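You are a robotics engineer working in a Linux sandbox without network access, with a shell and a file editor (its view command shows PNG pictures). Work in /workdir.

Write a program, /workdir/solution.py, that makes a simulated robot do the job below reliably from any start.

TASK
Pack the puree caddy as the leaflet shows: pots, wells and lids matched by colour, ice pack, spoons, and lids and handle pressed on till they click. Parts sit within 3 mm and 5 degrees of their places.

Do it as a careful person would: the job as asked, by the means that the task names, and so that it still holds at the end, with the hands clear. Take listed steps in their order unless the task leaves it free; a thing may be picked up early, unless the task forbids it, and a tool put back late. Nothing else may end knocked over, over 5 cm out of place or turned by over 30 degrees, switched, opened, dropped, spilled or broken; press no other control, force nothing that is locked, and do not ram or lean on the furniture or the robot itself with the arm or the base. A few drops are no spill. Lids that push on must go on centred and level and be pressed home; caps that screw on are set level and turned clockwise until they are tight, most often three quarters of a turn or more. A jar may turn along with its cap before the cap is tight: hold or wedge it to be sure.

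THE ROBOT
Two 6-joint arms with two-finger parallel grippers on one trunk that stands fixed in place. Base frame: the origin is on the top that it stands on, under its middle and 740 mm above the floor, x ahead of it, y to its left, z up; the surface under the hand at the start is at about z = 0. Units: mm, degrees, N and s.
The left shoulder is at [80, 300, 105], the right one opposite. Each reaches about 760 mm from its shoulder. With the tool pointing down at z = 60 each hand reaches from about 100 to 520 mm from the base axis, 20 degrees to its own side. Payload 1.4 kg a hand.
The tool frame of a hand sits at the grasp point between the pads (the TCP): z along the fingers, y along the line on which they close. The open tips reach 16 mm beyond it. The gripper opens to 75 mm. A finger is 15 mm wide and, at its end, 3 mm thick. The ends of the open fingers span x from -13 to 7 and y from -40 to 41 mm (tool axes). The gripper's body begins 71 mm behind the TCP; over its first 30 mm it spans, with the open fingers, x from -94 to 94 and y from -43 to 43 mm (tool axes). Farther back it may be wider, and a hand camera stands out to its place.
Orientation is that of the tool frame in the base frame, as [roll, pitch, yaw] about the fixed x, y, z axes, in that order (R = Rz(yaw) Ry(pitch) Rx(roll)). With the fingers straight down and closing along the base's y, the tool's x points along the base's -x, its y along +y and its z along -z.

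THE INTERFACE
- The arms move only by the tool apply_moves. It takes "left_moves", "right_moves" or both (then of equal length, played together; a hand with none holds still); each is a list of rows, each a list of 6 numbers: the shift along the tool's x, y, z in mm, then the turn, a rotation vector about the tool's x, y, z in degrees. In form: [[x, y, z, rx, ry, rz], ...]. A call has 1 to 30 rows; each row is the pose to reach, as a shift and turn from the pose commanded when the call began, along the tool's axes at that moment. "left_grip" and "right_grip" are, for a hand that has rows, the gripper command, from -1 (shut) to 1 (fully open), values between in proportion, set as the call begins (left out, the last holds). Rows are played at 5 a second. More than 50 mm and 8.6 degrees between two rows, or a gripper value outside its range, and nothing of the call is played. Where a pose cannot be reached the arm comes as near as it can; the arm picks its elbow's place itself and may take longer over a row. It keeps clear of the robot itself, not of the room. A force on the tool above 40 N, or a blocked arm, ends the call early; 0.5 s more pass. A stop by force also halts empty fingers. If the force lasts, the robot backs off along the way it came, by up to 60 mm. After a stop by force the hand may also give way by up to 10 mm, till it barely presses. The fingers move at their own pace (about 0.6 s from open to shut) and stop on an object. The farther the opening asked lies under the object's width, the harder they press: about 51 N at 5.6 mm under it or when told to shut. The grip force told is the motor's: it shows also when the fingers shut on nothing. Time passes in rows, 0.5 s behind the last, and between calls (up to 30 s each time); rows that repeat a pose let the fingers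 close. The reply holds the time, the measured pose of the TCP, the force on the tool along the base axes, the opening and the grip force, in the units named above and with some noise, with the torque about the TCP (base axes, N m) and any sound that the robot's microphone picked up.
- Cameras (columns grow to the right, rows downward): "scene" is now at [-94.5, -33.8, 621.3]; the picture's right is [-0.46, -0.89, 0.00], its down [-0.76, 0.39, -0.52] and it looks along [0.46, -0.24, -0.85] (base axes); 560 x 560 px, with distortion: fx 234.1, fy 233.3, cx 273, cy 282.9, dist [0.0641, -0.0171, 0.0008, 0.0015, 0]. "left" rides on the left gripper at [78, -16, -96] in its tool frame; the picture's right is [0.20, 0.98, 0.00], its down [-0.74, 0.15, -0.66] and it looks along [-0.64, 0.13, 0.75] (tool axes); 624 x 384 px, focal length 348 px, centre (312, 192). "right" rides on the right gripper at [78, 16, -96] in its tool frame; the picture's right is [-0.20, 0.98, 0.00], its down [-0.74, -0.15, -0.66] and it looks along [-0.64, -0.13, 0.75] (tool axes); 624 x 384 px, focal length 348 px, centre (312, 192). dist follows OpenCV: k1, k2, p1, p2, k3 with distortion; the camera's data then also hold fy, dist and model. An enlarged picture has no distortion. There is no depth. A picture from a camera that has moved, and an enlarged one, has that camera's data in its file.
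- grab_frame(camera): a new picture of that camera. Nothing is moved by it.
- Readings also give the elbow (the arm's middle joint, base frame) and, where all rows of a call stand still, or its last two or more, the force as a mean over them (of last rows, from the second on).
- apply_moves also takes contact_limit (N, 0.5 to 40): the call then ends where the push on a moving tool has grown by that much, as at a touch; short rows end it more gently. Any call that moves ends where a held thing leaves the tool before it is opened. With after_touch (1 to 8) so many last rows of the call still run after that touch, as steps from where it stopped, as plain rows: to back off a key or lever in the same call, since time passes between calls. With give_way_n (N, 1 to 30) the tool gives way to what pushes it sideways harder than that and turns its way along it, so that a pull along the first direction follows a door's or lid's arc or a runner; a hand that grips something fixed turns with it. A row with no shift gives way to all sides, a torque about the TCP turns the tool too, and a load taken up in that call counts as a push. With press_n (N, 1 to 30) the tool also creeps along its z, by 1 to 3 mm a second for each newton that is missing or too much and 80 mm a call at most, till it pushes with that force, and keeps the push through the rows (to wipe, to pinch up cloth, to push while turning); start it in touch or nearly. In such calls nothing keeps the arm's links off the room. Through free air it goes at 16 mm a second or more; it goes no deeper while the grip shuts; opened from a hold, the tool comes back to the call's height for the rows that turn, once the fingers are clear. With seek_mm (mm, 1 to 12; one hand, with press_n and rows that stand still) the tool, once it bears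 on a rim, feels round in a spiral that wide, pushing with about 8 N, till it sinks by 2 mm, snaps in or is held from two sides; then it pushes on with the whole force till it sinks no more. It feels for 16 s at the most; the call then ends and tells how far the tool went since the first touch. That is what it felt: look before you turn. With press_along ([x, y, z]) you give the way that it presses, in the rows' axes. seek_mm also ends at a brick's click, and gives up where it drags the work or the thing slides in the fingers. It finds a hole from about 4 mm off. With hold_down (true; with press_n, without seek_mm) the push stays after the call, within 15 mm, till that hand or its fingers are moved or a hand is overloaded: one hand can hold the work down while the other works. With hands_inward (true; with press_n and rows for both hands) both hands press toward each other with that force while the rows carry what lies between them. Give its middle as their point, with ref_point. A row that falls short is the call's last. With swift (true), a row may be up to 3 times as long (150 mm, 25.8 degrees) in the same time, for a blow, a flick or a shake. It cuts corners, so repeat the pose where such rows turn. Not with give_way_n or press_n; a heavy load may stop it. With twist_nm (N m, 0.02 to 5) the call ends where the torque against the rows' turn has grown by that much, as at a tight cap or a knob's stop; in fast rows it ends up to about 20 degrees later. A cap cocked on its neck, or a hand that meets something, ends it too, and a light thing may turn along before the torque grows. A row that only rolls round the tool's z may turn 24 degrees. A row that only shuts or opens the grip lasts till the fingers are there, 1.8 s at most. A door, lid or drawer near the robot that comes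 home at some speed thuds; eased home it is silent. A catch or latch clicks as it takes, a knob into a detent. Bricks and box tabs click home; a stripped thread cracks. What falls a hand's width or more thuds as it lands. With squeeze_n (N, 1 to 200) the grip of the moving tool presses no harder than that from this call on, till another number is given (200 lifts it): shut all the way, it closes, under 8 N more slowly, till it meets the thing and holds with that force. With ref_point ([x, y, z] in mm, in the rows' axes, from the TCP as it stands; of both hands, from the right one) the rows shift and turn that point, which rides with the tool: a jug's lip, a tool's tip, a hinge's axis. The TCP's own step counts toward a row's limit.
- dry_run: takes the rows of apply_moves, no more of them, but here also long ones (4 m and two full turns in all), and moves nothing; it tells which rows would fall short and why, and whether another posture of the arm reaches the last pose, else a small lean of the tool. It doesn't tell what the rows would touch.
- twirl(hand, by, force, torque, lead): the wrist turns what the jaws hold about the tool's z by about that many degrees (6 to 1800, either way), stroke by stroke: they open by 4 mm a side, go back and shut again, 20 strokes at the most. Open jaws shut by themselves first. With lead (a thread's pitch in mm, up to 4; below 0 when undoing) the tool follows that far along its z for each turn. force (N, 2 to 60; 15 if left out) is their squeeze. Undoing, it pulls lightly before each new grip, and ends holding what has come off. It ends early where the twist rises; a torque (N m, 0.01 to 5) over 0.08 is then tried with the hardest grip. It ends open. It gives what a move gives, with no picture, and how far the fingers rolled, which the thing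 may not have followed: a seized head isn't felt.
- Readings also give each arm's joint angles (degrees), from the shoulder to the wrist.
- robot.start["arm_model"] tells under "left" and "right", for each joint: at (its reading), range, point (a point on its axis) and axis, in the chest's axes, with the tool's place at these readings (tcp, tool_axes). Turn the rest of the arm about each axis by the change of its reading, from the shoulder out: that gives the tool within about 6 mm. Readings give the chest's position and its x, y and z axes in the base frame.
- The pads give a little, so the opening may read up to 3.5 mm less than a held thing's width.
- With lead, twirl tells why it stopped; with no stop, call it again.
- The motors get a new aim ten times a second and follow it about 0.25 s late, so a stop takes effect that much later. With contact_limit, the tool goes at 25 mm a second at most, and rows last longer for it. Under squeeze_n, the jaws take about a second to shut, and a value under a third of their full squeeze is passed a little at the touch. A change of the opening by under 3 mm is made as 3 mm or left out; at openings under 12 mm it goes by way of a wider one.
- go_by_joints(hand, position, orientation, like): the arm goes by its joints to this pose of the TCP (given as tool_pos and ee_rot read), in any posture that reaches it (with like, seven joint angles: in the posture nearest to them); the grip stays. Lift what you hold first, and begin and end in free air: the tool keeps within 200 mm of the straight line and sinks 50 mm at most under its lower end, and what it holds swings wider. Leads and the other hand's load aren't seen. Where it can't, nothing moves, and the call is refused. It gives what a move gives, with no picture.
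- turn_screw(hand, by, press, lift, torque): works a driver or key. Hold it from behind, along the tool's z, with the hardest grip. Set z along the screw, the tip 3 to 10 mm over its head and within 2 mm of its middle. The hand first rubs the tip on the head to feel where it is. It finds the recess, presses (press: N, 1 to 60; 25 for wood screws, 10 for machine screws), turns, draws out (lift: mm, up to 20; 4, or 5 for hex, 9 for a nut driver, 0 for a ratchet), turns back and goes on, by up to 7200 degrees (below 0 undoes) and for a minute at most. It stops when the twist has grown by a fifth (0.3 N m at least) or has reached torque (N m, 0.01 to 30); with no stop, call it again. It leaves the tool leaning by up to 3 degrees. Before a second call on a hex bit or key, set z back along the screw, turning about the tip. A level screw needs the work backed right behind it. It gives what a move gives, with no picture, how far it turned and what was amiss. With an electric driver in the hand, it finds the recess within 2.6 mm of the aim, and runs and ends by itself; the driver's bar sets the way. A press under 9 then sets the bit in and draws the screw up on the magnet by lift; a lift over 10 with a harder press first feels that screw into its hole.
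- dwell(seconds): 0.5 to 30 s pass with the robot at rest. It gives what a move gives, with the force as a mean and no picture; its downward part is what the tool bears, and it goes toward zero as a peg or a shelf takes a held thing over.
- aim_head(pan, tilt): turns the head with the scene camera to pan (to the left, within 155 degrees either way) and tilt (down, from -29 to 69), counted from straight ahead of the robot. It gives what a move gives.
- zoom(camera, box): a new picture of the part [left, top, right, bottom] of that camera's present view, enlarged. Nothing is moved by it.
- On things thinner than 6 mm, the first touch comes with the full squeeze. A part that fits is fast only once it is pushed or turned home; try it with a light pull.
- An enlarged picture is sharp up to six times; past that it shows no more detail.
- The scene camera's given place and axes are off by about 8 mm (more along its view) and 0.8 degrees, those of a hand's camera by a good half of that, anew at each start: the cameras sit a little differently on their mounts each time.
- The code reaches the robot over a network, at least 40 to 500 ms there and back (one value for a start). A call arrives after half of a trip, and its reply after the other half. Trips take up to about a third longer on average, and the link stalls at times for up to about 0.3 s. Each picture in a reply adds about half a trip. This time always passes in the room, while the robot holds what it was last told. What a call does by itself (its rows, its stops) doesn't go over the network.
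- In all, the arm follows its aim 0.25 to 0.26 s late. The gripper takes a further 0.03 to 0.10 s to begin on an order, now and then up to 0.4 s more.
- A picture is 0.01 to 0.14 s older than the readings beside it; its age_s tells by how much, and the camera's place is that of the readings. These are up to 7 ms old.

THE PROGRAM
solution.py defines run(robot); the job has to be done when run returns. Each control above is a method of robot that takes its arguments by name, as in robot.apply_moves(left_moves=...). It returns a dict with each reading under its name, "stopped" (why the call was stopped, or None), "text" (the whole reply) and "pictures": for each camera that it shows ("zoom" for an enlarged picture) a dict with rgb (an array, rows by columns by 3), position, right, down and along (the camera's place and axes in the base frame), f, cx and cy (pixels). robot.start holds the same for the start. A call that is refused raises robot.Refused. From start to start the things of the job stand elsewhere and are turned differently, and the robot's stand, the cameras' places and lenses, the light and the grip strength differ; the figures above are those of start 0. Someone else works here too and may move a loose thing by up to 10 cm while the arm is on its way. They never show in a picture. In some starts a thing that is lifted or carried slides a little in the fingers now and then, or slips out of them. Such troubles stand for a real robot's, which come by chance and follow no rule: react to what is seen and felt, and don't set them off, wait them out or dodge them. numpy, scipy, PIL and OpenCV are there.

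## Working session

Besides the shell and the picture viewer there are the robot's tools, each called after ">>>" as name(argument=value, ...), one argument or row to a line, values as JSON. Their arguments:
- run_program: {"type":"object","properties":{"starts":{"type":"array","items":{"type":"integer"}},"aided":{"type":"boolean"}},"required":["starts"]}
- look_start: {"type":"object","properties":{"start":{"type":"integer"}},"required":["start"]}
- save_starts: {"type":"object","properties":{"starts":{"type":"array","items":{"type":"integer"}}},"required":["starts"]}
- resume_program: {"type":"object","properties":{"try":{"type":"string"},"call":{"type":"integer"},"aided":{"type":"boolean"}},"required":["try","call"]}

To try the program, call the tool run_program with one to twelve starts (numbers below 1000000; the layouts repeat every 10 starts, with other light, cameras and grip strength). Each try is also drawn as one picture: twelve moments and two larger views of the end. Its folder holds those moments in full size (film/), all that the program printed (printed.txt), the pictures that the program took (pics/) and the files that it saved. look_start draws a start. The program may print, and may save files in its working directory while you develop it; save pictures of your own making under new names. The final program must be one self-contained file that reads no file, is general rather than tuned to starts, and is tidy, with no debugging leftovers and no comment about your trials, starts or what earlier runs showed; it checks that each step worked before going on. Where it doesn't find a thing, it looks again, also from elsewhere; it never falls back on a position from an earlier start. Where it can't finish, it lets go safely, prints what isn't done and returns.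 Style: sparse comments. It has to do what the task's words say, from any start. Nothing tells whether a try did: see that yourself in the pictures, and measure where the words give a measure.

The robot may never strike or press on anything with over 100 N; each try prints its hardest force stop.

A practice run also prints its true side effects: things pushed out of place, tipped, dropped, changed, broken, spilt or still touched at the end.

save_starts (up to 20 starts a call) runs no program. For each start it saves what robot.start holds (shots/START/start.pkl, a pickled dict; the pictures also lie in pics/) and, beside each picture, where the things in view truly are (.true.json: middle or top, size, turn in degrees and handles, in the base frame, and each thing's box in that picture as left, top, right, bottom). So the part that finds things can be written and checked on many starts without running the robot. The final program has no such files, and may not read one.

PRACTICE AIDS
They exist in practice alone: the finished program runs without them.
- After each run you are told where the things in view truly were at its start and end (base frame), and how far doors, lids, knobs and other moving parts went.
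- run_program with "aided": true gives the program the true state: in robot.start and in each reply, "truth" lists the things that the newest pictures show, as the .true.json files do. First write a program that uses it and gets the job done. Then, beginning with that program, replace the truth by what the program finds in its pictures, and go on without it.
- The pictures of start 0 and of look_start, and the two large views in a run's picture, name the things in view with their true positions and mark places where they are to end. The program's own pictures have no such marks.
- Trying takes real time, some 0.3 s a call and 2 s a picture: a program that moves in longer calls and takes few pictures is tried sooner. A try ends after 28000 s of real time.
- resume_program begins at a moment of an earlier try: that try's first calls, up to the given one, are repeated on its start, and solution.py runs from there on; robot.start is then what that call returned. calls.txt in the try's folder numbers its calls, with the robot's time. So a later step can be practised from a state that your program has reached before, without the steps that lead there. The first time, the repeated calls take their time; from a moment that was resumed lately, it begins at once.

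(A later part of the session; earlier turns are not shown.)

```bash
cd /workdir && cat src/c_vision.py src/d_caddy.py
```

```text
# ---------------------------------------------------------------- pictures

# Hue, its spread and the saturation range, as seen against the caddy's deck.
TINTS = {"orange": (29, 8, 0.8, 2), "yellow": (45, 7, 0.62, 2), "green": (88, 24, 0.35, 2), "purple": (280, 40, 0.25, 2),
         "carrot": (29, 8, 0.78, 2), "banana": (44, 7, 0.5, 2), "pea": (74, 13, 0.55, 2), "plum": (326, 25, 0.5, 2),
         "blue": (208, 35, 0.2, 2), "red": (8, 13, 0.7, 2), "grey": (0, 1e3, -1, 0.3)}


class View:
    """A picture and the pose of its camera."""

    def __init__(self, picture, fix=np.eye(4), mount=np.eye(4)):
        self.rgb = picture["rgb"].astype(np.float32)
        axes = np.array([picture["right"], picture["down"], picture["along"]]).T
        self.given = pose(picture["position"], Rotation.from_matrix(axes).as_matrix())
        self.T = fix @ self.given @ mount
        self.f, self.centre = picture["f"], np.array([picture["cx"], picture["cy"]])
        self.size = np.array(self.rgb.shape[1::-1])
        self.white, self.screens, self.trust = np.ones(3), [], 1.0

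    def scale(self, points):
        """Pixels to the millimetre."""
        return self.f / np.maximum((points - self.T[:3, 3]) @ self.T[:3, 2], 20)

    def project(self, points, T=None):
        T = self.T if T is None else T
        c = (np.asarray(points) - T[:3, 3]) @ T[:3, :3]
        return self.f * c[..., :2] / np.maximum(c[..., 2:], 1.0) + self.centre

    def on_plane(self, pixel, z):
        ray = self.T[:3, :3] @ np.r_[(pixel - self.centre) / self.f, 1]
        return self.T[:3, 3] + ray * (z - self.T[2, 3]) / min(ray[2], -1e-3)

    def slid(self, T, point, z):
        """T moved to the height z along the line of sight to one of its points."""
        ray = apply(T, point) - self.T[:3, 3]
        return pose(ray * (z - T[2, 3]) / min(ray[2], -1)) @ T

    def sample(self, pixels):
        """Colours at a grid of pixels; NaN outside the picture."""
        uv = (pixels - 0.5).astype(np.float32)
        return cv2.remap(self.rgb, uv[..., 0], uv[..., 1], cv2.INTER_LINEAR, borderValue=(np.nan,) * 3)

    def shows(self, points, screens=()):
        """Which of the points lie in the picture and are not hidden."""
        pixels = self.project(points)
        shown = ((pixels > 4) & (pixels < self.size - 4)).all(1) & ((points - self.T[:3, 3]) @ self.T[:3, 2] > 20)
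        eye = self.T[:3, 3]
        screens = [*screens, *self.screens]
        if screens and shown.any():
            rays = (points[shown] - eye) / norm(points[shown] - eye, axis=1, keepdims=True)
            middles = np.array([T[:3] @ solid.middle for solid, T in screens]) - eye
            misses = (middles ** 2).sum(1) - ((middles @ rays.T).max(1).clip(0)) ** 2
            for (solid, T), miss in zip(screens, misses):
                if miss < (solid.radius + 2) ** 2:
                    shown[shown] = ~solid.hides((points[shown] - T[:3, 3]) @ T[:3, :3], (eye - T[:3, 3]) @ T[:3, :3], 1.0)
        return shown

    def colours(self, points, T=None):
        return self.sample(self.project(points, T))

    def likeness(self, colours, tint):
        """How much colours of this picture look like a tint, from 0 to 1."""
        hue, saturation, value = cv2.split(cv2.cvtColor(np.nan_to_num(colours / self.white).astype(np.float32), cv2.COLOR_RGB2HSV))
        if tint == "dark":
            return np.clip(1.1 - value, 0, 1)
        wanted, spread, low, high = TINTS[tint]
        burnt = (colours[..., 0] > 245) & (hue < 90)  # overexposed red reads too yellow
        hue = np.where(burnt, np.clip(wanted, hue * min(1, 200 / self.white[0]), hue), hue)
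        within = np.clip(np.minimum(saturation - low, high - saturation) / 0.3 + 0.5, 0, 1)
        return np.exp(-(wrap(hue - wanted) / spread) ** 2) * within * np.clip(value / 0.06 - 0.5, 0, 1)


class Look:
    """How a thing shows: convex pieces, each with a tint, as their "union", their "overlap" or "each" alone."""

    def __init__(self, pieces, mode="union"):
        self.pieces, self.mode = pieces, mode
        self.middle = np.vstack([vertices for vertices, _ in pieces]).mean(0)

    def outline(self, view, T, spacing=2.0):
        """Per piece: points of the part on the outline, the outward normals in the picture, the tint."""
        eye, rims = apply(inv(T), view.T[:3, 3]), []
        for vertices, _ in self.pieces:
            uv = view.project(apply(T, vertices))
            corners = vertices[cv2.convexHull(uv.astype(np.float32), returnPoints=False)[:, 0]] - eye
            rims.append((corners, np.cross(np.roll(corners, -1, 0), corners)))
        for k, (corners, planes) in enumerate(rims):
            following = np.roll(corners, -1, 0)
            length = 2 * norm(planes, axis=1) / norm(corners + following, axis=1) + 1e-9
            ends = np.r_[0, np.cumsum(length)]
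            s = np.linspace(0, ends[-1], max(int(ends[-1] / spacing), 8), endpoint=False)
            i = np.searchsorted(ends, s, "right") - 1
            points = corners[i] + (following[i] - corners[i]) * ((s - ends[i]) / length[i])[:, None]
            keep = np.ones(len(s), bool)
            for _, other in rims[:k] + rims[k + 1:] if self.mode != "each" else ():
                outside = (points @ other.T / (norm(other, axis=1) + 1e-9)).max(1)
                keep &= outside > 0.5 if self.mode == "union" else outside < 0
            if self.pieces[k][1] and keep.any():
                normals = planes[i][keep] @ T[:3, :3].T @ view.T[:3, :2]
                yield points[keep] + eye, normals / norm(normals, axis=1, keepdims=True), self.pieces[k][1]


def edge_points(view, look, T, reach, screens):
    """Visible points of the outline, their normals and the pixels where an edge of the right colour shows."""
    found = [np.zeros((0, 8))]
    for points, normals, tint in look.outline(view, T):
        world = apply(T, points)
        pixels = view.project(world)
        keep = view.shows(world, screens)
        if not keep.any():
            continue
        points, normals, pixels = points[keep], normals[keep], pixels[keep]
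        step = max(view.scale(world.mean(0)) * 0.2, 0.5)
        half = int(reach * view.scale(world.mean(0)) / step) + 7
        line = pixels[:, None] + normals[:, None] * (np.arange(-half, half + 1) * step)[:, None]
        along = (normals[:, ::-1] * [1, -1])[:, None] * step
        c = np.mean([view.sample(line + k * along) for k in (-3, -1.5, 0, 1.5, 3)], axis=0)
        alike = view.likeness(gaussian_filter1d(c, 1.2, axis=1), tint)
        slope = np.nan_to_num(norm(gaussian_filter1d(c / view.white, 1.3, axis=1, order=1), axis=2))[:, 4:-4]
        drop = np.clip(alike[:, :-8] - alike[:, 8:], 0, 1) + (0.3 * alike[:, :-8] if tint == "grey" else 0)
        score = drop * np.sqrt(slope)
        score[:, 1:-1] *= (slope[:, 1:-1] >= slope[:, :-2]) & (slope[:, 1:-1] > slope[:, 2:])
        rows, j = np.arange(len(c)), score[:, 1:-1].argmax(1) + 1
        a, b, d = (slope[rows, j + k] for k in (-1, 0, 1))
        offset = (j + 4 - half + 0.5 * (a - d) / np.minimum(a - 2 * b + d, -1e-9)) * step
        offset[(score[rows, j] < 0.015) | (drop[rows, j] < 0.12)] = np.nan
        found.append(np.c_[points, normals, pixels + normals * offset[:, None], view.scale(world[keep])])
    found = np.vstack(found)
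    return found[:, :3], found[:, 3:5], found[:, 5:7], found[:, 7]


def fit_outline(views, look, T, spread, frame=None, reach=5.0, screens=()):
    """Moves a part onto its outline in the views, by nudges of the given spread in a frame's axes.

    Returns its pose, the share of the visible outline that was found there, and how long that is.
    """
    frame = pose(T[:3, 3]) if frame is None else frame
    free = np.flatnonzero(spread)
    basis = np.eye(6)[free] * np.array(spread, float)[free, None]
    local, x = inv(frame) @ T, np.zeros(len(free))

    def placed(x):
        return frame @ pose((x @ basis)[:3], rot((x @ basis)[3:])) @ local

    def misses(x):
        P = placed(x)
        return np.concatenate([((v.project(apply(P, points)) - pixels) * normals).sum(1) / scale
                               for v, (points, normals, pixels, scale) in zip(views, edges)])

    for r in (reach, reach * 0.7, max(reach * 0.4, 1.5), 1.5):
        edges = [edge_points(v, look, placed(x), r, screens) for v in views]
        trust = np.concatenate([np.full(len(e[0]), v.trust) for v, e in zip(views, edges)])
        for soft in (r / 2, r / 3, r / 5, r / 5):
            miss = misses(x)
            J = np.nan_to_num(np.array([misses(x + 1e-3 * e) - miss for e in np.eye(len(x))]).T * 1e3)
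            w = np.nan_to_num(trust / (1 + (miss / soft) ** 2) ** 2) / max(soft, 0.5) ** 2
            x = x - np.linalg.solve(J.T * w @ J + np.eye(len(x)), J.T * w @ np.nan_to_num(miss) + x)
    good = abs(misses(x)) < np.where(trust < 1, 1.2, 0.7)
    return placed(x), good.sum() / max(len(good), 1), 2.0 * good.sum()


def match_outline(view, look, guesses, reach, screens=(), count=3):
    """Coarse poses, best first: the guesses slid by up to reach to where the part's colour ends at its outline."""
    alike = view.likeness(cv2.GaussianBlur(view.rgb, (0, 0), 1.5), look.pieces[0][1])
    cell = np.array([[x, y, 0] for x in np.arange(-24, 25, 4.0) for y in np.arange(-24, 25, 4.0)])
    tiles = 52 * np.arange(-np.ceil(reach / 52 - 0.5), np.ceil(reach / 52 - 0.5) + 1)
    found = []
    for guess, x, y in itertools.product(guesses, tiles, tiles):
        T = pose([x, y, 0]) @ guess
        if np.hypot(x, y) > reach + 36 or not view.shows(apply(T, look.middle) + cell[::12]).any():
            continue
        points, normals = (np.vstack(column) for column in list(zip(*look.outline(view, T, 6.0)))[:2])
        points = apply(T, points)
        shown = view.shows(points, screens)
        if shown.any():
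            out = 3 * normals[shown] @ view.T[:3, :2].T
            uv = view.project(cell[:, None] + np.r_[points[shown] - out, points[shown] + out]).astype(np.float32)
            inner, outer = np.split(cv2.remap(alike, uv[..., 0], uv[..., 1], cv2.INTER_LINEAR), 2, axis=1)
            total = (inner - outer).clip(0, 0.6).sum(1)
            found.append((total.max() / (len(shown) + shown.sum()), pose(cell[total.argmax()]) @ T))
    best = []
    for score, T in sorted(found, key=lambda item: -item[0]):
        if score > 0.02 and len(best) < count and all(norm(gap(T, other)) > 8 for other in best):
            best.append(T)
    return best


def filled(views, look, T, screens):
    """How much the inside of a part's outline has the part's colour, from 0 to 1."""
    alike = [[0]]
    for view, (vertices, tint) in itertools.product(views, look.pieces):
        points = apply(T, (vertices + vertices.mean(0)) / 2)
        points = points[view.shows(points, screens)]
        if tint and len(points):
            alike += list(view.likeness(view.colours(points[None]), tint))
    return np.concatenate(alike).mean()


def label_votes(view, T, screens):
    """For each degree that a pot may be turned from T: how well its label's ends show, and its lower edge."""
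    angles = np.radians(np.arange(360.0) - 90)
    out = np.c_[np.cos(angles), np.sin(angles), 0 * angles]
    heights = np.arange(21, 40, 0.5)
    sights = apply(inv(T), view.T[:3, 3])[:2] - 25 * out[:, :2]
    weight = np.clip(((out[:, :2] * sights).sum(1) / norm(sights, axis=1) - 0.25) / 0.35, 0, 1)
    for z in (20, 40):
        weight *= view.shows(apply(T, 25 * out + UP * z), screens)
    c = np.nan_to_num(view.colours(apply(T, 25 * out + UP * heights[:, None, None])) / view.white)[..., 1:]
    c = np.log(cv2.morphologyEx(cv2.blur(c, (3, 2)), cv2.MORPH_CLOSE, np.ones((7, 15))) + 0.04)
    label, below = c[14:33].mean(0), c[:6].mean(0)
    steps = np.array([np.roll(x, -3, 0) - np.roll(x, 3, 0) for x in (label, label - below)])
    sure = np.minimum(np.roll(weight, 3), np.roll(weight, -3))
    begins, stops = (np.clip((sign * steps).min(0).max(1), 0, 0.5) * sure for sign in (1, -1))
    edge = np.clip((c[8:19] - c[2:13]).max((0, 2)) - 0.16, -0.1, 0.1) * weight
    return np.array([gaussian_filter1d(np.roll(begins, 49) + np.roll(stops, -49), 1.5, mode="wrap"),
                     np.convolve(np.r_[edge[-49:], edge, edge[:49]], np.ones(99), "valid")])

# ---------------------------------------------------------------- the caddy

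DECK = 30.0
WELLS = np.array([[-42, 50, 0], [42, 50, 0], [-42, -50, 0], [42, -50, 0]], float)
RING = 29.5
HUES = {"orange": (1, -0.3, -0.7), "green": (-0.3, 1, -0.7), "purple": (0.3, -1, 0.7), "yellow": (0.6, 0.4, -1)}
BARE = np.array([[[x, y, 0] for x in (-104, -92, -80, 0, 80) for y in (-72, -60, -32, -22, 22, 32, 60, 72)]], float)
# Where the hand looks at the caddy from to calibrate: shift from its middle, height, yaw and lean.
TOUR = [(-80, -130, 130, 50, 0), (-60, -80, 80, 45, -8), (-10, -110, 100, 90, 18), (10, -60, 110, 90, 0),
        (45, -30, 85, 95, -10), (0, -30, 100, 60, 15), (-40, -20, 75, 25, 0), (-80, 0, 145, 0, 0),
        (-60, 0, 70, 0, -12), (-50, 0, 100, 0, 22), (-30, 40, 85, -40, 0), (45, 40, 90, -85, -10),
        (25, 60, 95, -80, 18), (40, 140, 125, -65, 0), (20, 100, 130, -62, 18), (-40, 110, 120, -45, 15)]


def match_caddy(view, near, reach, turn):
    """Coarse pose of the caddy's deck within reach and turn of a guess."""
    step = 2.0

    def grid(half):
        x, y = np.meshgrid(np.arange(-half[0], half[0] + 1, step), np.arange(-half[1], half[1] + 1, step))
        return np.dstack([x, y, 0 * x])

    g = grid((128, 94))
    template = (abs(g[..., 0]) < 118) & (abs(g[..., 1]) < 85) & ~((abs(g[..., 0]) < 56) & (abs(g[..., 1]) < 11))
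    for well in WELLS:
        template &= norm(g - well, axis=2) > RING
    template = cv2.GaussianBlur(template.astype(np.float32), (0, 0), 1)
    area = grid((128 + reach, 94 + reach))
    best = (-1, near)
    for angle in np.arange(-turn, turn + 1, 2.0):
        T = nudge(near, np.r_[0, 0, 0, 0, 0, angle])
        c = view.colours(apply(T, area))
        seen = ~np.isnan(c[..., 0])
        if seen.sum() < 2000:
            continue
        pale = np.minimum(c[..., 0], c[..., 2]) - 0.3 * abs(c[..., 0] - c[..., 1])
        pale = np.where(seen, pale, pale[seen].mean()).astype(np.float32)
        _, score, _, (i, j) = cv2.minMaxLoc(cv2.matchTemplate(pale, template, cv2.TM_CCOEFF_NORMED))
        if score > best[0]:
            best = (score, T @ pose([i * step - reach, j * step - reach, 0]))
    return best[1]


def deck_colour(view, caddy):
    c = view.colours(apply(caddy, BARE))[0]
    c = c[~np.isnan(c[:, 0])]
    if len(c) < 6:
        return view.white
    white = np.median(c[c[:, 2] >= np.percentile(c[:, 2], 60)], axis=0)
    return np.where(white > 250, 255 + 15 * (white > 250).sum(), white)


def ring_colours(view, caddy):
    """The colour of each well's ring."""
    scores = []
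    for well in WELLS:
        c = view.colours(apply(caddy, well + np.array([circle(r) for r in np.arange(24, 35, 0.5)]))) / view.white
        chroma = np.nan_to_num(c - c.mean(2, keepdims=True))
        tint = np.median(chroma[norm(chroma, axis=2).argmax(0), np.arange(48)], axis=0)
        scores.append({name: tint @ hue / norm(hue) / (norm(tint) + 1e-6) for name, hue in HUES.items()})
    return max(itertools.permutations(HUES), key=lambda names: sum(s[n] for s, n in zip(scores, names)))


def caddy_look(colours):
    corners = [turned((12, -DECK), (12, 0)) + [x, y, 0] for x in (-106, 106) for y in (-73, 73)]
    rings = [(circle(31) + well, colour) for well, colour in zip(WELLS, colours)]
    holes = [(circle(6, -1.5, 24) + [x, y, 0], "dark") for x, y in ((100, 52), (100, -52), (82, 0), (-82, 0))]
    return Look([(np.vstack(corners), "grey")] + rings + holes, "each")
```

```bash
cd /workdir && cat src/e_parts.py
```

```text
# ---------------------------------------------------------------- the parts

class Part:
    """A loose part. Its frame stands at the middle of its foot, and the fingers close along its y."""

    round = False           # may be held from any side
    clicks = False
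    squeeze = 200
    may_tip = 20            # while it is carried
    aside = 0               # how far toward the cameras it hovers off its seat
    twists = ((0, 0),)      # turns it may have in its seat, each with a cost
    turns = (0,)            # turns at which it is looked for
    floors = (0, 9, 14, 30)

    def __init__(self, name, look, bodies, seat):
        self.name, self.look, self.seat = name, look, pose(seat)
        self.bodies = [Solid(vertices) for vertices in bodies]
        self.height = max(vertices[:, 2].max() for vertices in bodies)
        self.pose = None
        self.packed = False

    def solids(self, T=None):
        return [(body, self.pose if T is None else T) for body in self.bodies]

    def grasp(self, T, yaw, lean):
        """The hand's pose that holds the part when it stands at T."""
        hand = hand_pose(apply(T, UP * self.grip), yaw, lean) @ pose([3, 0, -self.bite])
        return raised(hand, max(0, T[2, 3] + 1.5 - apply(hand, [[6, 0, 16], [-12, 0, 16]])[:, 2].min()))


# grip: height of the hold; bite: how far beyond the TCP that lies; depth: how far the part goes into its seat;
# foot, sunk: the height it stands at on its board, and how deep in a holder.

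class Pot(Part):
    width, grip, bite, depth, foot, sunk = 50, 41, 5, 24, 14, 0
    round, squeeze, may_tip = True, 25, 0
    twists = [(turn, abs(turn)) for turn in range(-160, 181, 20)]

    def __init__(self, tint, well):
        puree = Look([(circle(23.8, 43.9), tint), (circle(23, 50), tint)], "overlap")
        super().__init__(f"{tint} pot", puree, [turned((25, 0), (25, 50), count=24)], well - UP * self.depth)
        self.votes = 0

    def read_label(self, views, screens):
        """Turns the pose to where the label has shown so far; returns that turn, or None if it has not shown."""
        self.votes = ends, edge = 0.8 * self.votes + sum(label_votes(view, self.pose, screens) for view in views)
        best = (edge + 10 * ends).argmax()
        if edge[best] < 2.5 or ends[best] < 0.15:
            return None
        self.pose, self.votes = self.pose @ upright([0, 0, 0], best), np.roll(self.votes, -best, 1)
        return wrap(best)


class Lid(Part):
    width, grip, bite, depth, foot, sunk = 56, 7, 10.5, 7, 9, 0
    round, clicks, squeeze, aside = True, True, 40, 12
    twists = [(turn, 0) for turn in range(0, 360, 20)]

    def __init__(self, tint, pot):
        look = Look([(turned((28, 0), (28, 10.4), (27.1, 12)), tint)])
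        super().__init__(f"{tint} lid", look, [turned((28, 0), (28, 12), count=24)], apply(pot.seat, UP * 43))
        self.pot = pot


class IcePack(Part):
    width, grip, bite, depth, foot, sunk = 19, 50, 3, 24, 4, 10
    turns, floors = range(-18, 19, 6), (4,)
    twists = ((0, 0), (180, 100))

    def __init__(self):
        look = Look([(block((-55, 55), (-9.3, 9.3), (0, 61.5), 4.5), "blue")])
        super().__init__("ice pack", look, [block((-55, 55), (-9.5, 9.5), (0, 62))], -UP * self.depth)


class Spoon(Part):
    width, grip, bite, depth, foot, sunk = 7, 103, 3, 24, 11, 22
    floors = (11,)
    twists = ((0, 0), (180, 100))

    def __init__(self, name, y):
        ball = turned(*[(np.cos(a), np.sin(a)) for a in np.radians(np.arange(-75, 76, 30))], count=12)
        bowl = ball * [11, 3.5, 15] + UP * 104
        shaft = [turned((5.5, 0), (5.5, 30), count=24), turned((5.5, 28), (6.5, 38), (6.5, 72), (4, 90), count=24)]
        look = Look([(piece, "red") for piece in shaft] + [(bowl, None)])
        super().__init__(name, look, shaft + [bowl], (100, y, -self.depth))


class Handle(Part):
    width, grip, bite, depth, foot, sunk = 18, 106, -12, 20, 13, 20
    turns, floors = range(-12, 13, 4), (13,)
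    clicks = True
    twists = ((0, 0), (180, 30))

    def __init__(self):
        bend = [(60 + 22 * np.cos(a), 84 + 22 * np.sin(a)) for a in np.radians([0, 30, 60, 90])]
        line = [(82, 22)] + bend + [(44, 106)]
        half = [rod(a, b, 6) for a, b in zip(line, line[1:])] + [rod((82, 20), (82, 23), 9.3), rod((82, 0), (82, 21), 5)]
        pieces = half + [piece * [-1, 1, 1] for piece in half] + [block((-45, 45), (-9, 9), (98, 114), 2.5)]
        super().__init__("handle", Look([(piece, "grey") for piece in pieces]), pieces, -UP * self.depth)


class Rack:
    """The block that holds the spoons and the handle; its pose is that of the handle in it."""

    body, pose = Solid(block((-102, 102), (-62, 20), (-13, 20))), None

    def solids(self):
        return [(self.body, self.pose)]


PUREES = {"orange": "carrot", "green": "pea", "purple": "plum", "yellow": "banana"}
CADDY = Solid(block((-118, 118), (-85, 85), (-DECK, 0)))
TABLE = Solid(block((-200, 900), (-1000, 600), (-60, 0)))
# Kept clear of: the leaflet's stand, the bin beside the work and the arm's own foot.
FURNITURE = [(Solid(vertices), np.eye(4)) for vertices in (
    np.vstack([block((480, 800), (-530, -50), (0, 1)), block((590, 800), (-530, -50), (0, 280))]),
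    block((150, 450), (-900, -625), (0, 100)), turned((48, 0), (48, 165), count=16) + [60, -300, 0])]


def list_parts(colours):
    """The parts in the leaflet's order, for wells of these colours."""
    pots = [Pot(PUREES[colour], well) for colour, well in zip(colours, WELLS)]
    lids = [Lid(colour, pot) for colour, pot in zip(colours, pots)]
    return pots + lids + [IcePack(), Spoon("far spoon", 52), Spoon("near spoon", -52), Handle()]


def level(z):
    """Everything below a height."""
    return [(TABLE, pose(UP * z))]
```

```bash
cd /workdir && cat src/f_sight.py src/g_plan.py
```

```text
# ---------------------------------------------------------------- what stands where

class Sight:
    """The cameras, and where they have shown the caddy and the parts to be."""

    def __init__(self, robot, arm):
        self.robot, self.arm, self.kin = robot, arm, arm.kin
        self.scene = robot.start["pictures"]["scene"]
        self.lens = View(robot.start["pictures"]["right"], inv(arm.read))
        self.scene_fix = self.drift = np.eye(4)
        self.scene_white = self.hand_white = np.ones(3)
        self.caddy = self.look = self.carried = self.held = None
        self.parts, self.rack = [], Rack()

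    def hand_view(self, part=None):
        """The hand camera's picture, enlarged round a part if one is given."""
        if part is None:
            picture = self.robot.grab_frame(camera="right")["pictures"]["right"]
        else:
            points = apply(part.pose, np.vstack([body.vertices for body in part.bodies]))
            uv, size = self.lens.project(points, self.arm.pose @ self.lens.T @ self.kin.mount()), self.lens.size
            low, high = np.clip([uv.min(0) - 30, uv.max(0) + 30], 0, size)
            half = size / 2 * np.clip(((high - low) / size).max(), 0.35, 1)
            middle = np.clip((low + high) / 2, half, size - half)
            box = [int(v) for v in np.r_[middle - half, middle + half]]
            picture = self.robot.zoom(camera="right", box=box)["pictures"]["zoom"]
        view = View(picture, self.kin.error(self.arm.q), self.kin.mount())
        view.white, view.screens = self.hand_white, hand_solids(self.arm.pose, self.arm.width)[:5]
        return view

    def scene_view(self, centre, radius):
        """An enlarged picture of what lies within radius of a point."""
        wide = View(self.scene, self.scene_fix)
        half = np.clip(wide.f * radius / norm(centre - wide.T[:3, 3]), 47, 270)
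        middle = np.clip(wide.project(centre), half, wide.size - half)
        box = [int(v) for v in np.r_[middle - half, middle + half]]
        view = View(self.robot.zoom(camera="scene", box=box)["pictures"]["zoom"], self.scene_fix)
        view.white, view.screens, view.trust = self.scene_white, self.arm.solids(), 0.3
        return view

    def solids(self, *apart):
        """The caddy, the rack and the parts whose places are known, but for these."""
        solids = [(CADDY, self.caddy)]
        for thing in self.parts + [self.rack]:
            if thing.pose is not None and thing not in apart:
                solids += thing.solids()
        return solids

    def screens(self, part, T):
        """What may hide a part that stands at T."""
        return self.solids(part) + level(T[2, 3] + part.sunk - 2.5)

    def find_caddy(self):
        """Finds the caddy with the head camera, and lists the parts for the colours of its wells."""
        ahead = upright([290, -240, DECK], -90)
        caddy = match_caddy(self.scene_view(ahead[:3, 3], 400), ahead, 220, 40)
        scene = self.scene_view(caddy[:3, 3], 170)
        caddy = match_caddy(scene, caddy, 16, 4)
        scene.white = self.scene_white = deck_colour(scene, caddy)
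        colours = ring_colours(scene, caddy)
        self.look = caddy_look(colours)
        in_scene, share, _ = fit_outline([scene], self.look, caddy, [10, 10, 15, 2, 2, 3])
        if share > 0.6:
            self.caddy, self.scene_fix, self.parts = caddy, caddy @ inv(in_scene), list_parts(colours)
        return share > 0.6

    def sighting(self):
        """The joints, the hand camera's given pose, the caddy's pose as it sees it and its white; or None."""
        view = self.hand_view()
        seen = match_caddy(view, self.caddy, 30, 6)
        view.white = deck_colour(view, seen)
        for reach in (6, 3):
            seen, share, length = fit_outline([view], self.look, seen, [10, 10, 10, 4, 4, 4], reach=reach)
        return (self.arm.q, view.given, inv(view.T) @ seen, view.white) if share > 0.6 and length > 300 else None

    def calibrate(self, sightings):
        """Fits the errors of the arm and of both cameras to sightings of the caddy."""
        caddy = self.kin.fit([sighting[:3] for sighting in sightings], inv(self.drift) @ self.caddy)
        shift = caddy @ inv(self.caddy)
        self.caddy, self.scene_fix, self.drift = caddy, shift @ self.scene_fix, shift @ self.drift
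        self.hand_white = np.median([sighting[3] for sighting in sightings], axis=0)
        for thing in self.parts + [self.rack]:
            if thing.pose is not None:
                thing.pose = shift @ thing.pose

    def track_caddy(self):
        """Measures the caddy anew with the head camera, and returns the view. What is packed goes with it."""
        scene = self.scene_view(apply(self.caddy, UP * 20), 170)
        screens = self.solids()[1:]
        T, share, length = fit_outline([scene], self.look, self.caddy, [2, 2, 0, 0, 0, 1], screens=screens)
        if share < 0.7:
            wide = self.scene_view(self.caddy[:3, 3], 280)
            guess = match_caddy(wide, self.caddy, 130, 40)
            moved = fit_outline([wide], self.look, guess, [6, 6, 0, 0, 0, 3], screens=screens)
            if moved[1] > share:
                scene, (T, share, length) = wide, moved
        if share < 0.45:
            raise Trouble("the caddy was not found")
        for part in self.parts:
            if part.packed:
                part.pose = T @ inv(self.caddy) @ part.pose
        self.caddy = T
        return scene

    def caddy_views(self):
        """Both cameras' views of the caddy, made to agree on where it is."""
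        hand, scene = self.hand_view(), self.track_caddy()
        seen, share, _ = fit_outline([hand], self.look, self.caddy, [0.7] * 3 + [0.35] * 3, hand.T, 4, self.solids()[1:])
        if share > 0.6:
            hand.T = self.caddy @ inv(seen) @ hand.T
        return [hand, scene]

    def candidates(self, part, views, near, reach, least=0.68):
        """Poses within reach of a guess at which a standing part shows, each with how well it does."""
        guesses = [near]
        if reach:
            turns = [nudge(near, np.r_[0, 0, 0, 0, 0, turn]) for turn in part.turns]
            screens = self.screens(part, near)
            guesses = [view.slid(T, part.look.middle, z) for view in views
                       for T in match_outline(view, part.look, turns, reach, screens, 4) for z in part.floors]
        others = [other.pose[:3, 3] for other in self.parts if other is not part and other.pose is not None]
        found = []
        for guess in guesses:
            screens = self.screens(part, guess)
            if reach and filled(views, part.look, guess, screens) < 0.25:
                continue
            T, share, length = fit_outline(views, part.look, guess, [6, 6, 0.7, 0, 0, 4 * (len(part.turns) > 1)], screens=screens)
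            if share > least and length > 50 and all(norm(T[:3, 3] - p) > 40 for p in others):
                found.append((share ** 2 * np.sqrt(length) * (1.15 if abs(T[2, 3] - part.foot) < 2.5 else 1), T))
        return found

    def find(self, part, views, near, reach=0, least=0.6):
        """Looks for a standing part within reach of a guess, and keeps its pose if it is there."""
        found = self.candidates(part, views, near, reach, least)
        if found:
            before, part.pose = part.pose, max(found, key=lambda item: item[0])[1]
            if isinstance(part, Pot):
                part.votes *= before is not None and norm(gap(before, part.pose)) < 7
                part.read_label(views, self.solids(part))
            if isinstance(part, Handle) and (self.rack.pose is None or norm(gap(self.rack.pose, part.pose)) < 10):
                self.rack.pose = part.pose
            if isinstance(part, Spoon) and self.rack.pose is not None:
                part.pose = upright(part.pose[:3, 3], yaw_of(self.rack.pose))
        return bool(found)

    def survey(self, by_hand=True):
        """Looks all over the table for the parts whose places are not known."""
        places = np.array([[320, y, 30] for y in (20, -240, -490)])
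        views = [(self.scene_view(place, 220), place) for place in places]
        if by_hand:
            hand = self.hand_view()
            views.append((hand, hand.on_plane(hand.size * [0.5, 0.3], 30)))
        found = []
        for part, (view, place) in itertools.product(self.parts, views):
            if part.pose is None:
                near = upright([place[0], place[1], part.foot], yaw_of(self.caddy))
                found += [(score, part, view, T) for score, T in self.candidates(part, [view], near, 170)]
        for _, part, view, T in sorted(found, key=lambda item: -item[0]):
            if part.pose is None:
                self.find(part, [view], T)

    def check_round(self, part):
        """Looks again at a part and its loose neighbours; tells whether all stand as they did."""
        views = [self.hand_view(), self.scene_view(part.pose[:3, 3], 200)]
        same = True
        for other in sorted(self.parts, key=lambda other: other is not part):
            before = other.pose
            if other.packed or before is None or norm(before[:3, 3] - part.pose[:3, 3]) > 250:
                continue
            shown = sum(len(edge_points(view, other.look, before, 1, self.screens(other, before))[0]) for view in views)
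            if shown > 45 or other is part:
                found = self.find(other, views, before) or self.find(other, views, before, 120, 0.68)
                if not found and other is part:
                    part.pose = None
                    return False
                same &= norm(gap(before, other.pose)) < 6
        return same

    def measure_held(self, views):
        """Measures how the carried part sits in the fingers."""
        part, hand = self.carried, self.arm.pose
        spread = [3, 1.2, 3, 1, 4, 0 if part.round else 1]
        screens = self.solids(part)

        def fit(x, z, pitch, reach=4):
            return fit_outline(views, part.look, hand @ pose([x, 0, z], rot([0, pitch, 0])) @ self.held, spread, hand, reach, screens)

        T, share, length = max(fit(0, 0, 0, 2), fit(0, 0, 0), key=lambda fit: fit[1])
        if share < 0.8 or norm(gap(T, hand @ self.held)) > 2.5:
            fits = [fit(*guess) for guess in itertools.product((0, -6, 6), (0, 6, 12, -6), (0, -7, 7, -14, 14, -22, 22))]
            T, share, length = max(fits + [(T, share, length)], key=lambda fit: fit[1] * fit[2])
        if share < 0.55 or length < 50:
            raise Trouble(f"the {part.name} does not show in the fingers")
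        part.pose = T
        if isinstance(part, Pot):
            part.read_label(views, screens)
        self.held = inv(hand) @ part.pose

# ---------------------------------------------------------------- grasps and routes

class Planner:
    def __init__(self, arm, sight):
        self.arm, self.kin, self.sight = arm, arm.kin, sight

    def moving(self, T, width):
        solids = hand_solids(T, width)
        return solids if self.sight.carried is None else solids + self.sight.carried.solids(T @ self.sight.held)

    def strain(self, T, width, around, slack=0):
        """How awkward a hand pose is: near other things, or near a joint's limit that it may pass by slack."""
        room = clearance(hand_solids(T, width), around, 12)
        margin = self.kin.margin(T) if room > 2.5 else -90
        return np.inf if margin < 1 - slack else ((12 - room) / 3) ** 2 + (max(0, 9 - margin) / 3) ** 2

    def choose_grasp(self, part):
        """The easiest hold (yaw and lean) that serves both where the part stands and in its seat, and its twist there."""
        around = self.sight.solids(part) + FURNITURE
        places = [(part.pose, part.sunk + 20), (self.sight.caddy @ part.seat, part.depth + 12)]
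        costs = {}

        def hand(place, turn, lean):
            return part.grasp(places[place][0], yaw_of(places[place][0]) + turn, lean)

        def cost(*hold):
            if hold not in costs:
                T = hand(*hold)
                towards = np.degrees(np.arctan2(*(T[:3, 3] - self.kin.base)[1::-1]))
                costs[hold] = (wrap(hand_angles(T)[5] - towards) / 70) ** 2 + self.strain(T, part.width + 14, around)
                if costs[hold] < np.inf:
                    costs[hold] += self.strain(raised(T, places[hold[0]][1]), part.width, around, min(part.may_tip, 8))
            return costs[hold]

        while True:
            least, best = np.inf, None
            for lean, turn, (twist, extra) in itertools.product(range(0, 41, 5), range(0, 360, 10 if part.round else 180), part.twists):
                holds, total = [(0, turn, lean), (1, (turn + twist) % 360, lean)], (lean / 16) ** 2 + extra
                for hold in holds:
                    total += cost(*hold) if total < least else 0
                if total < least:
                    least, best = total, (holds, (yaw_of(part.pose) + turn, lean), twist)
            if best is None:
                raise Trouble(f"there is no room to take the {part.name}")
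            barred = {hold: np.inf for hold in best[0] if self.arm.meets_body(hand(*hold))}
            if not barred:
                return best[1:]
            costs.update(barred)

    def eased(self, T, point=(0, 0, 0)):
        """T with the fingers tipped outward, about a point of the hand, just enough to be within reach."""
        axis = np.cross(T[:3, 3] - self.kin.base, UP)
        limit = 40 if self.sight.carried is None else self.sight.carried.may_tip
        tipped, angle = T, 0
        while angle < limit and (margin := self.kin.margin(tipped, 4)) < 2.5:
            angle = min(angle + min(3 - margin, 8), limit)
            tipped = nudge(T @ pose(point), np.r_[0, 0, 0, angle * axis / norm(axis)]) @ inv(pose(point))
        return tipped

    def travel(self, target):
        """Goes to a hand pose by the shortest of some routes that keeps clear of everything; returns what stopped it."""
        arm = self.arm
        arm.reset_command()
        around = self.sight.solids(self.sight.carried) + FURNITURE + level(14 if self.sight.carried else 0)
        start = arm.pose

        def room(T):
            return clearance(self.moving(T, arm.width), around, 18)

        def via(T, height, radius):
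            out = (T[:3, 3] - self.kin.base) * [1, 1, 0]
            return pose(UP * max(0, height - T[2, 3]) - out * max(0, 1 - radius / norm(out))) @ T

        def shortfall(T):
            free, (begin, end) = room(T), (norm(T[:3, 3] - E[:3, 3]) for E in (start, target))
            if free < 0.5 and (rooms[0] > 0.5 or begin > 40):
                return np.inf
            return min(18, rooms[0] - 1 + 0.3 * begin, rooms[1] - 1 + 0.3 * end) - free - 3 * min(0, self.kin.margin(T) + 1)

        routes = [[start, via(start, height, radius), via(target, height, radius), target]
                  for height in (0, 90, 110, 130, 150, 170, 190, 215, 240) for radius in (600, 400, 360, 320, 270)]
        routes = {round(sum(norm(gap(a, b)[:3]) for a, b in zip(r, r[1:])), 3): r for r in routes}
        rooms, least, best = (room(start), room(target)), 12, None
        for _, route in sorted(routes.items()):
            knots, short, way = [hand_angles(T) for T in route], 0, []
            for x in np.vstack([np.linspace(a, b, 2 + int(norm(b - a) / 15))[1:] for a, b in zip(knots, knots[1:])]):
                way.append(self.eased(from_hand_angles(x)))
                short = max(short, shortfall(way[-1]))
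                if short >= least:
                    break
            else:
                least, best = short - 1, way
                if short < 1:
                    break
        if best is None:
            raise Trouble("there is no free way for the hand")
        return arm.move(*best) or (norm(gap(arm.pose, best[-1])[:3]) > 15 and "the hand fell short of its goal")
```

```bash
cd /workdir && cat src/h_job.py src/i_run.py dev/main.py dev/hooks.py dev/sum.py
```

```text
# ---------------------------------------------------------------- the job

BACK = pose([10, 0, -55])
# Where the hand stands while parts are looked for: position and yaw.
LOOKOUTS = [((240, -500, 150), -20), ((300, -50, 140), 20), ((320, 50, 150), 40), ((290, -410, 160), 20), ((320, -240, 170), 0)]
# Offsets with which a part is offered to its seat, one after the other.
OFFERS = [(0, 0), (0, 0), (1.2, -0.9), (-1.2, 0.9), (0.9, 1.2), (-0.9, -1.2), (2.4, -1.8), (-2.4, 1.8)]


class Job:
    def __init__(self, robot):
        self.robot = robot
        self.arm = Arm(robot)
        self.sight = Sight(robot, self.arm)
        self.plan = Planner(self.arm, self.sight)
        self.free = 0        # the force read with nothing touched
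        self.origin = None   # where the carried part stood

    def check(self, stop=None):
        """Raises if the carried part is gone or the last move was stopped."""
        arm, part = self.arm, self.sight.carried
        if stop:
            arm.play([arm.command] * 4)
        if part is not None and arm.width < part.width - 4.5:
            self.sight.carried = part.pose = None
            raise Trouble(f"the {part.name} slipped out of the fingers")
        if part is not None:
            part.pose = arm.pose @ self.sight.held
        if stop:
            raise Trouble(stop)

    def visit(self, T):
        """Takes the empty hand to a pose if there is room and a way; tells whether it did."""
        if self.arm.kin.margin(T) < 0 or clearance(hand_solids(T, self.arm.width), self.sight.solids() + FURNITURE) < 12:
            return False
        try:
            self.check(self.plan.travel(T))
        except Trouble:
            return False
        return True

    def tour(self):
        """Calibrates by looking at the caddy from many sides; returns how often it showed, or 0 if it has moved."""
        sight, sightings = self.sight, []
        for k, (x, y, z, yaw, lean) in enumerate(TOUR, 1):
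            sighting = self.visit(hand_pose(sight.caddy[:3, 3] * [1, 1, 0] + [x, y, z], yaw, lean)) and sight.sighting()
            if sighting:
                sightings.append(sighting)
            if not sighting or k in (1, 3, 6, 10, len(TOUR)):
                before = sight.caddy
                sight.track_caddy()
                if norm(gap(before, sight.caddy)) > 1.5:
                    return 0
                if sightings:
                    sight.calibrate(sightings)
        return len(sightings)

    def reach_in(self, hand, distance, width):
        """Lines the open fingers up at a distance from a pose, then moves them straight there, feeling for a touch."""
        arm = self.arm
        before, *way = [self.plan.eased(hand @ pose([0, 0, -z]), (0, 0, 12)) for z in [*np.arange(distance, 2, -5), 2, 2]]
        self.check(arm.move(before, width=width))
        if arm.settle(before, tolerance=1.5, tries=15) > 4:
            raise Trouble("the fingers would not line up")
        trail = arm.command @ inv(arm.pose)
        self.check(arm.play([trail @ T for T in way], contact_limit=18))
        arm.settle(hand, tolerance=1)

    def slide_caddy(self, by):
        """Slides the empty caddy away from the robot, by the web between its far wells."""
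        arm, sight = self.arm, self.sight
        hold = hand_pose(apply(sight.caddy, [0, 42, 4]), yaw_of(sight.caddy) + 90)
        self.check(self.plan.travel(raised(hold, 45)))
        self.reach_in(hold, 22, 75)
        arm.grip(0, squeeze_n=25)
        if arm.width > 25:
            arm.settle(pose([by, 0, 0]) @ hold, tolerance=2, tries=int(by / 3))
        arm.grip(70, squeeze_n=200)
        self.back_off()
        sight.track_caddy()

    def prepare(self):
        sight = self.sight
        if not any(sight.find_caddy() for _ in range(3)):
            raise Trouble("the caddy was not found")
        sight.survey(by_hand=False)
        for _ in range(6):
            sightings = self.tour()
            if sightings >= 4 and sight.caddy[0, 3] < 250:
                self.slide_caddy(275 - sight.caddy[0, 3])
            elif sightings >= 8:
                return self.search(sight.parts)
        raise Trouble("the caddy did not show well enough to calibrate on")

    def search(self, parts):
        """Looks from place to place till these parts have shown."""
        here = self.arm.pose[:3, 3]
        for lookout in [None] + sorted(LOOKOUTS, key=lambda lookout: norm(lookout[0] - here)):
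            if any(part.pose is None for part in parts) and (not lookout or self.visit(self.plan.eased(hand_pose(*lookout)))):
                self.sight.survey()

    def lifted(self, hand, height):
        """A hand pose with the carried part raised, and tipped about its foot where the arm's reach demands."""
        return self.plan.eased(raised(hand, height), self.sight.held[:3, 3])

    def lift(self, hand, height):
        """Draws the carried part straight up from where that hand pose holds it."""
        arm = self.arm
        for _ in range(15):
            risen = arm.pose[2, 3] - hand[2, 3]
            if risen > height:
                return
            self.check(arm.steer(self.lifted(hand, risen + 6), self.sight.held[:3, 3], 6))
        raise Trouble(f"the {self.sight.carried.name} is stuck")

    def pick(self, part):
        """Takes a part and lifts it; returns the turn it is to have in its seat."""
        arm, sight, plan = self.arm, self.sight, self.plan
        arm.grip(min(75, part.width + 30), squeeze_n=200)
        for _ in range(6):
            self.search([part])
            if part.pose is None:
                raise Trouble(f"the {part.name} was not found")
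            side, twist = plan.choose_grasp(part)
            self.check(plan.travel(plan.eased(part.grasp(part.pose, *side) @ BACK)))
            if sight.check_round(part):
                break
        else:
            raise Trouble(f"the {part.name} was not where it had shown")

        def grasp():
            return part.grasp(part.pose, side[0] if part.round else side[0] + wrap(yaw_of(part.pose) - side[0], 180), side[1])

        self.reach_in(grasp(), 23 + part.height - part.grip - part.bite, part.width + 14)
        planned = part.pose
        if not sight.find(part, [sight.hand_view(part)], planned, least=0.4) or norm(gap(planned, part.pose)[:3]) > 5:
            raise Trouble(f"the {part.name} is not between the fingers")
        arm.settle(grasp(), tolerance=0.8)
        arm.grip(0, squeeze_n=part.squeeze)
        if abs(arm.width - part.width + 1) > 3.5:
            raise Trouble(f"the fingers did not close on the {part.name}")
        sight.carried, sight.held, self.origin = part, inv(arm.pose) @ part.pose, part.pose
        if part.sunk:
            self.lift(arm.pose, part.sunk - 2)
        self.check(arm.play([raised(arm.command, z) for z in (4, 10, 16, 16)]))
        sight.measure_held([sight.hand_view(part), sight.scene_view(apply(part.pose, part.look.middle), 120)])
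        return twist

    def seat(self, part, twist):
        T = self.sight.caddy @ part.seat @ upright([0, 0, 0], twist)
        if isinstance(part, Lid):
            T[:2, 3] = apply(part.pot.pose, UP * 50)[:2]
        return T

    def line_up(self, part, twist):
        """Brings the carried part to above its seat; returns the hand's pose with it seated."""
        arm, sight = self.arm, self.sight
        aside = pose([-part.aside, 0, 0])
        for _ in range(5):
            planned = self.seat(part, twist) @ inv(sight.held)
            above = self.lifted(aside @ planned, part.depth + 12)
            self.check(self.plan.travel(above))
            arm.settle(above, sight.held[:3, 3], 1.5)
            self.check()
            sight.measure_held(sight.caddy_views())
            seated = self.seat(part, twist) @ inv(sight.held)
            if norm(gap(planned, seated)) < 5:
                if part.aside:
                    self.check(arm.move(self.lifted(seated, part.depth + 8)))
                return seated
        raise Trouble(f"the {part.name} would not line up")

    def lower(self, seated, start):
        """Lowers the carried part from a height till it bears; tells whether that is with the hand at seated."""
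        arm, foot = self.arm, self.sight.held[:3, 3]
        arm.settle(self.lifted(seated, start), foot)
        self.check()
        self.check(arm.steer(self.lifted(seated, start), foot, -2.5))
        self.free = arm.force[2]
        for _ in range(25):
            height, push = (apply(arm.pose, foot) - apply(seated, foot))[2], arm.force[2] - self.free
            if push > (4 if height < 3 else 13) or height < -5:
                break
            if push < 4:
                self.check(arm.steer(self.lifted(seated, height - 3), foot, -np.clip(height - 1, 2, 4)))
            else:
                self.check(arm.play([raised(arm.command, -1.5)] * 2))
        return abs(height) < 3.5

    def press(self, snaps):
        """Pushes down ever harder till a snap is heard."""
        arm = self.arm
        for _ in range(22):
            if arm.snaps > snaps or arm.force[2] > 37 or arm.play([raised(arm.command, -1.2)] * 2):
                break
        return arm.snaps > snaps

    def ease_off(self):
        self.arm.play([raised(self.arm.command, max(0, self.arm.force[2] - self.free - 2) / 2.8)] * 2)

    def put(self, part, twist):
        arm = self.arm
        for x, y in OFFERS:
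            seated = pose([x, y, 0]) @ self.line_up(part, twist)
            snaps = arm.snaps
            home = self.lower(seated, part.depth + 4) and (not part.clicks or self.press(snaps))
            self.ease_off()
            if home:
                break
            self.lift(seated, part.depth + 6)
        else:
            raise Trouble(f"the {part.name} would not go home")
        self.let_go(part)

    def put_back(self):
        """Sets the carried part down where it was taken from."""
        part, hand = self.sight.carried, self.origin @ inv(self.sight.held)
        self.check(self.plan.travel(self.lifted(hand, part.sunk + 15)))
        self.lower(hand, part.sunk + 8)
        self.ease_off()
        self.let_go(part)

    def let_go(self, part):
        arm = self.arm
        part.pose, self.sight.carried = arm.pose @ self.sight.held, None
        arm.grip(part.width + 12, squeeze_n=200)
        self.back_off()

    def back_off(self):
        start = self.arm.pose
        self.arm.move(start @ pose([0, 0, -28]), self.plan.eased(start @ BACK), speed=80)

    def measure_seated(self, part, twist):
        """How far a part shows off its seat, or None if it does not show there."""
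        views, screens = self.sight.caddy_views(), self.sight.solids(part)
        seat, middle = self.seat(part, twist), pose(part.look.middle)
        T, share, _ = fit_outline(views, part.look, seat, [3, 3, 3, 2, 2, 0 if part.round else 2], screens=screens)
        if share < 0.55:
            return None
        miss = gap(seat @ middle, T @ middle)
        part.pose = upright(seat[:3, 3] + miss[:3] * [1, 1, 0], yaw_of(part.pose if part.round else T))
        if isinstance(part, Pot):
            part.read_label(views, screens)
            miss[5] = wrap(yaw_of(part.pose) - yaw_of(seat))
        return miss

    def inspect(self, part, twist):
        """Makes sure by sight that a part sits in its place; in doubt, looks again from elsewhere."""
        here = self.arm.pose
        part.pose = upright(self.seat(part, twist)[:3, 3], yaw_of(part.pose))
        for shift in (None, (25, 30, 15), (25, -30, 15)):
            if shift:
                self.visit(self.plan.eased(pose(shift) @ here))
            miss = self.measure_seated(part, twist)
            if miss is not None and norm(miss[:3]) < 3 and norm(miss[3:]) < 4:
                return
        if miss is None:
            seat, part.pose = part.pose, None
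            self.sight.survey()
            if part.pose is not None and norm(gap(seat, part.pose)[:3]) > 20:
                raise Trouble(f"the {part.name} has left its place")
            part.pose = seat
        elif not part.clicks and part.sunk < part.depth:
            part.sunk = part.depth
            raise Trouble(f"the {part.name} sits askew")
        print(f"The {part.name} went home by feel, but the pictures do not confirm its place.")

    def pack(self, part):
        twist = 0
        for _ in range(5):
            try:
                if self.sight.carried is not None and not part.sunk:
                    self.put_back()
                if self.sight.carried is None:
                    twist = self.pick(part)
                self.put(part, twist)
                self.inspect(part, twist)
                part.packed = True
                return
            except Trouble as trouble:
                print(f"Trying again: {trouble}.")
                if self.sight.carried is None:
                    self.arm.grip(min(75, part.width + 14), squeeze_n=200)
                    self.back_off()
        raise Trouble(f"the {part.name} could not be packed")

    def work(self):
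        self.prepare()
        far, near = (part for part in self.sight.parts if isinstance(part, Spoon))
        for part in self.sight.parts:
            if part is far and far.pose is not None and near.pose is not None:
                near.pose, far.pose = sorted((far.pose, near.pose), key=lambda T: norm(T[:3, 3] - self.arm.kin.base))
            self.pack(part)

    def stand_clear(self):
        """Empties the hand, if need be, and takes it away from the work."""
        if self.sight.carried is not None:
            try:
                self.put_back()
            except Trouble:
                if self.sight.carried is not None:
                    self.arm.play([raised(self.arm.command, -z) for z in range(5, 250, 5)], contact_limit=15)
                    self.let_go(self.sight.carried)
        if self.sight.caddy is not None:
            any(self.visit(self.plan.eased(hand_pose(*lookout))) for lookout in LOOKOUTS)


def run(robot):
    job = Job(robot)
    for stage in (job.work, job.stand_clear):
        try:
            stage()
        except (Trouble, robot.Refused) as trouble:
            print(f"Stopped: {trouble}.")
    left = [part.name for part in job.sight.parts if not part.packed] if job.sight.parts else ["everything"]
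    print(f"Not packed: {', '.join(left)}." if left else "The caddy is packed.")
_run=run
def run(robot):
    try: _run(robot)
    except Exception: note('!!',_tb.format_exc())
    dump()

import pickle as _pk, traceback as _tb, sys as _sys, builtins as _bi
_OUT=[]; _VIEWS=[]; _J=[None]
def _f(x): return np.array2string(x,precision=1,suppress_small=True,max_line_width=200,separator=',').replace(' ','') if isinstance(x,np.ndarray) else ('%.2f'%x if isinstance(x,float) else str(x))
def note(*a): _OUT.append(('%4d '%_J[0].arm.reply['time_s'] if _J[0] else '')+' '.join(map(_f,a)))
def print(*a): note('!!' if 'is packed' not in str(a) else 'DONE',*a); _bi.print(*a)
def dump():
    open('notes.txt','w').write('\n'.join(_OUT)+'\n'); _pk.dump(_VIEWS,open('views.pkl','wb'))
def _wrap(cls,name,after):
    f=getattr(cls,name)
    def g(self,*a,**k):
        r=f(self,*a,**k); after(self,r,*a,**k); return r
    setattr(cls,name,g)
def _keep(s,v,*a,**k):
    j=_J[0]; fr=_sys._getframe(2); tag=fr.f_code.co_name
    _VIEWS.append(dict(png=cv2.imencode('.jpg',v.rgb.astype(np.uint8),[1,97,7,0x111111])[1],T=v.T,given=v.given,f=v.f,centre=v.centre,tag=tag,white=v.white,hand=s.arm.pose,width=s.arm.width,q=s.arm.q,
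        caddy=s.caddy,rack=s.rack.pose,kin=s.kin.values,poses={p.name:p.pose for p in s.parts},carried=s.carried and s.carried.name,held=s.held,t=s.arm.reply['time_s'],part=getattr(j,'_part','')))
_wrap(Sight,'hand_view',_keep); _wrap(Sight,'scene_view',_keep)
def _played(s,r,*a,**k):
    if r: note('!! STOP',r[:110],s.pose[:3,3],s.force,s.width)
    if s.short: note('!! SHORT',_sys._getframe(2).f_code.co_name,[l[58:] for l in s.reply['text'].split('\n') if 'out of reach' in l],hand_angles(s.pose))
    h=[l for l in s.reply['text'].split('\n') if l.startswith('heard')]
    if h: note('  ',h[0],'F',s.force)
_wrap(Arm,'play',_played)
_wrap(Job,'tour',lambda j,r:note('cal' if r else '!! cal',j.sight.caddy[:3,3],yaw_of(j.sight.caddy),r,j.sight.drift[:2,3]))
_wrap(Job,'visit',lambda j,r,T:r or note('!! no visit',hand_angles(T)))
_wrap(Sight,'survey',lambda s,r,**k:note('survey',*[p.name[:3]+p.name[-1]+_f(None if p.pose is None else np.r_[p.pose[:3,3],yaw_of(p.pose)].round().astype(int)) for p in s.parts]))
_wrap(Planner,'choose_grasp',lambda s,r,p:note('== %s'%p.name,p.pose[:3,3],yaw_of(p.pose),'yaw %d lean %d twist %d'%(wrap(r[0][0]),r[0][1],r[1])))
def _delta(name,get,label):
    f=getattr(Sight,name)
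    def g(s,*a,**k):
        b=get(s); r=f(s,*a,**k); d=label(b,get(s))
        if name=='caddy_views': d=np.r_[d,gap(s.kin.error(s.arm.q)@r[0].given@s.kin.mount(),r[0].T)]
        note(('!!' if norm(d)>3 else '  ')+name,d); return r
    setattr(Sight,name,g)
_delta('measure_held',lambda s:s.held,lambda a,b:gap(np.eye(4),b@inv(a))); _delta('caddy_views',lambda s:s.caddy,lambda a,b:gap(a,b)[[0,1,5]])
_cr=Sight.check_round
def _check_round(s,part):
    b={p:p.pose for p in s.parts}; r=_cr(s,part)
    for p in s.parts:
        if b[p] is not None and (p.pose is None or norm(gap(b[p],p.pose))>5): note('!! moved',p.name,None if p.pose is None else gap(b[p],p.pose)[[0,1,2,5]])
    return r
Sight.check_round=_check_round
_wrap(Job,'lower',lambda s,r,seated,h:note('  lower' if r else '!! lower',r,gap(seated@s.sight.held,s.arm.pose@s.sight.held),s.arm.force))
_wrap(Job,'press',lambda s,r,*a: r or note('!! press failed',s.arm.force))
_fo=fit_outline; _LAST=[None]
def fit_outline(*a,**k): _LAST[0]=_fo(*a,**k); return _LAST[0]
_wrap(Job,'measure_seated',lambda j,m,p,tw:note('!! inspect None',_LAST[0][1]) if m is None else note('  inspect',m,*_LAST[0][1:]))
_wrap(Job,'slide_caddy',lambda j,r,by:note('!! slid',by,j.sight.caddy[:3,3],yaw_of(j.sight.caddy)))
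_wrap(Arm,'meets_body',lambda a,r,T:r and note('!! body',hand_angles(T)))
_pack=Job.pack
def _pk2(s,p): s._part=p.name; return _pack(s,p)
Job.pack=_pk2
_init=Job.__init__
def _init2(s,r): _init(s,r); _J[0]=s
Job.__init__=_init2
import sys,glob,re
for d in sorted(glob.glob(f'/workdir/runs/{sys.argv[1]}*')):
    try: L=open(d+'/notes.txt').read().split('\n')
    except Exception: print(d,'no notes'); continue
    print('#',d.split('/')[-1],[l[5:90] for l in L if l[5:8]=='cal' or 'DONE' in l]); part=''; ins=[]
    for k,l in enumerate(L):
        if ' == ' in l: part=l.split(' == ')[1].split(' [')[0]
        if '!!' in l and 'Traceback' not in l:
            if 'moved' in l and not 'None' in l:
                v=[float(x) for x in re.findall(r'\[(.*?)\]',l)[0].split(',')]
                if max(map(abs,v))<8: continue
            print(l[:5]+part[:8]+l[7:].replace('stopped in row','row').replace('; the commanded pose is now the measured one','').replace(' (right hand)','')[:170])
        if 'Traceback' in l: print('TRACE',L[-2][:150],[x.strip()[19:] for x in L[k:] if 'File' in x][-2:])
        if 'inspect' in l and '[' in l:
            v=[float(x) for x in re.findall(r'\[(.*?)\]',l)[0].split(',')]; r=l.split('] ')[1].split()
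            if max(map(abs,v))>1.8 or float(r[0])<.7: print(l[:5]+part[:8],l[5:])
```

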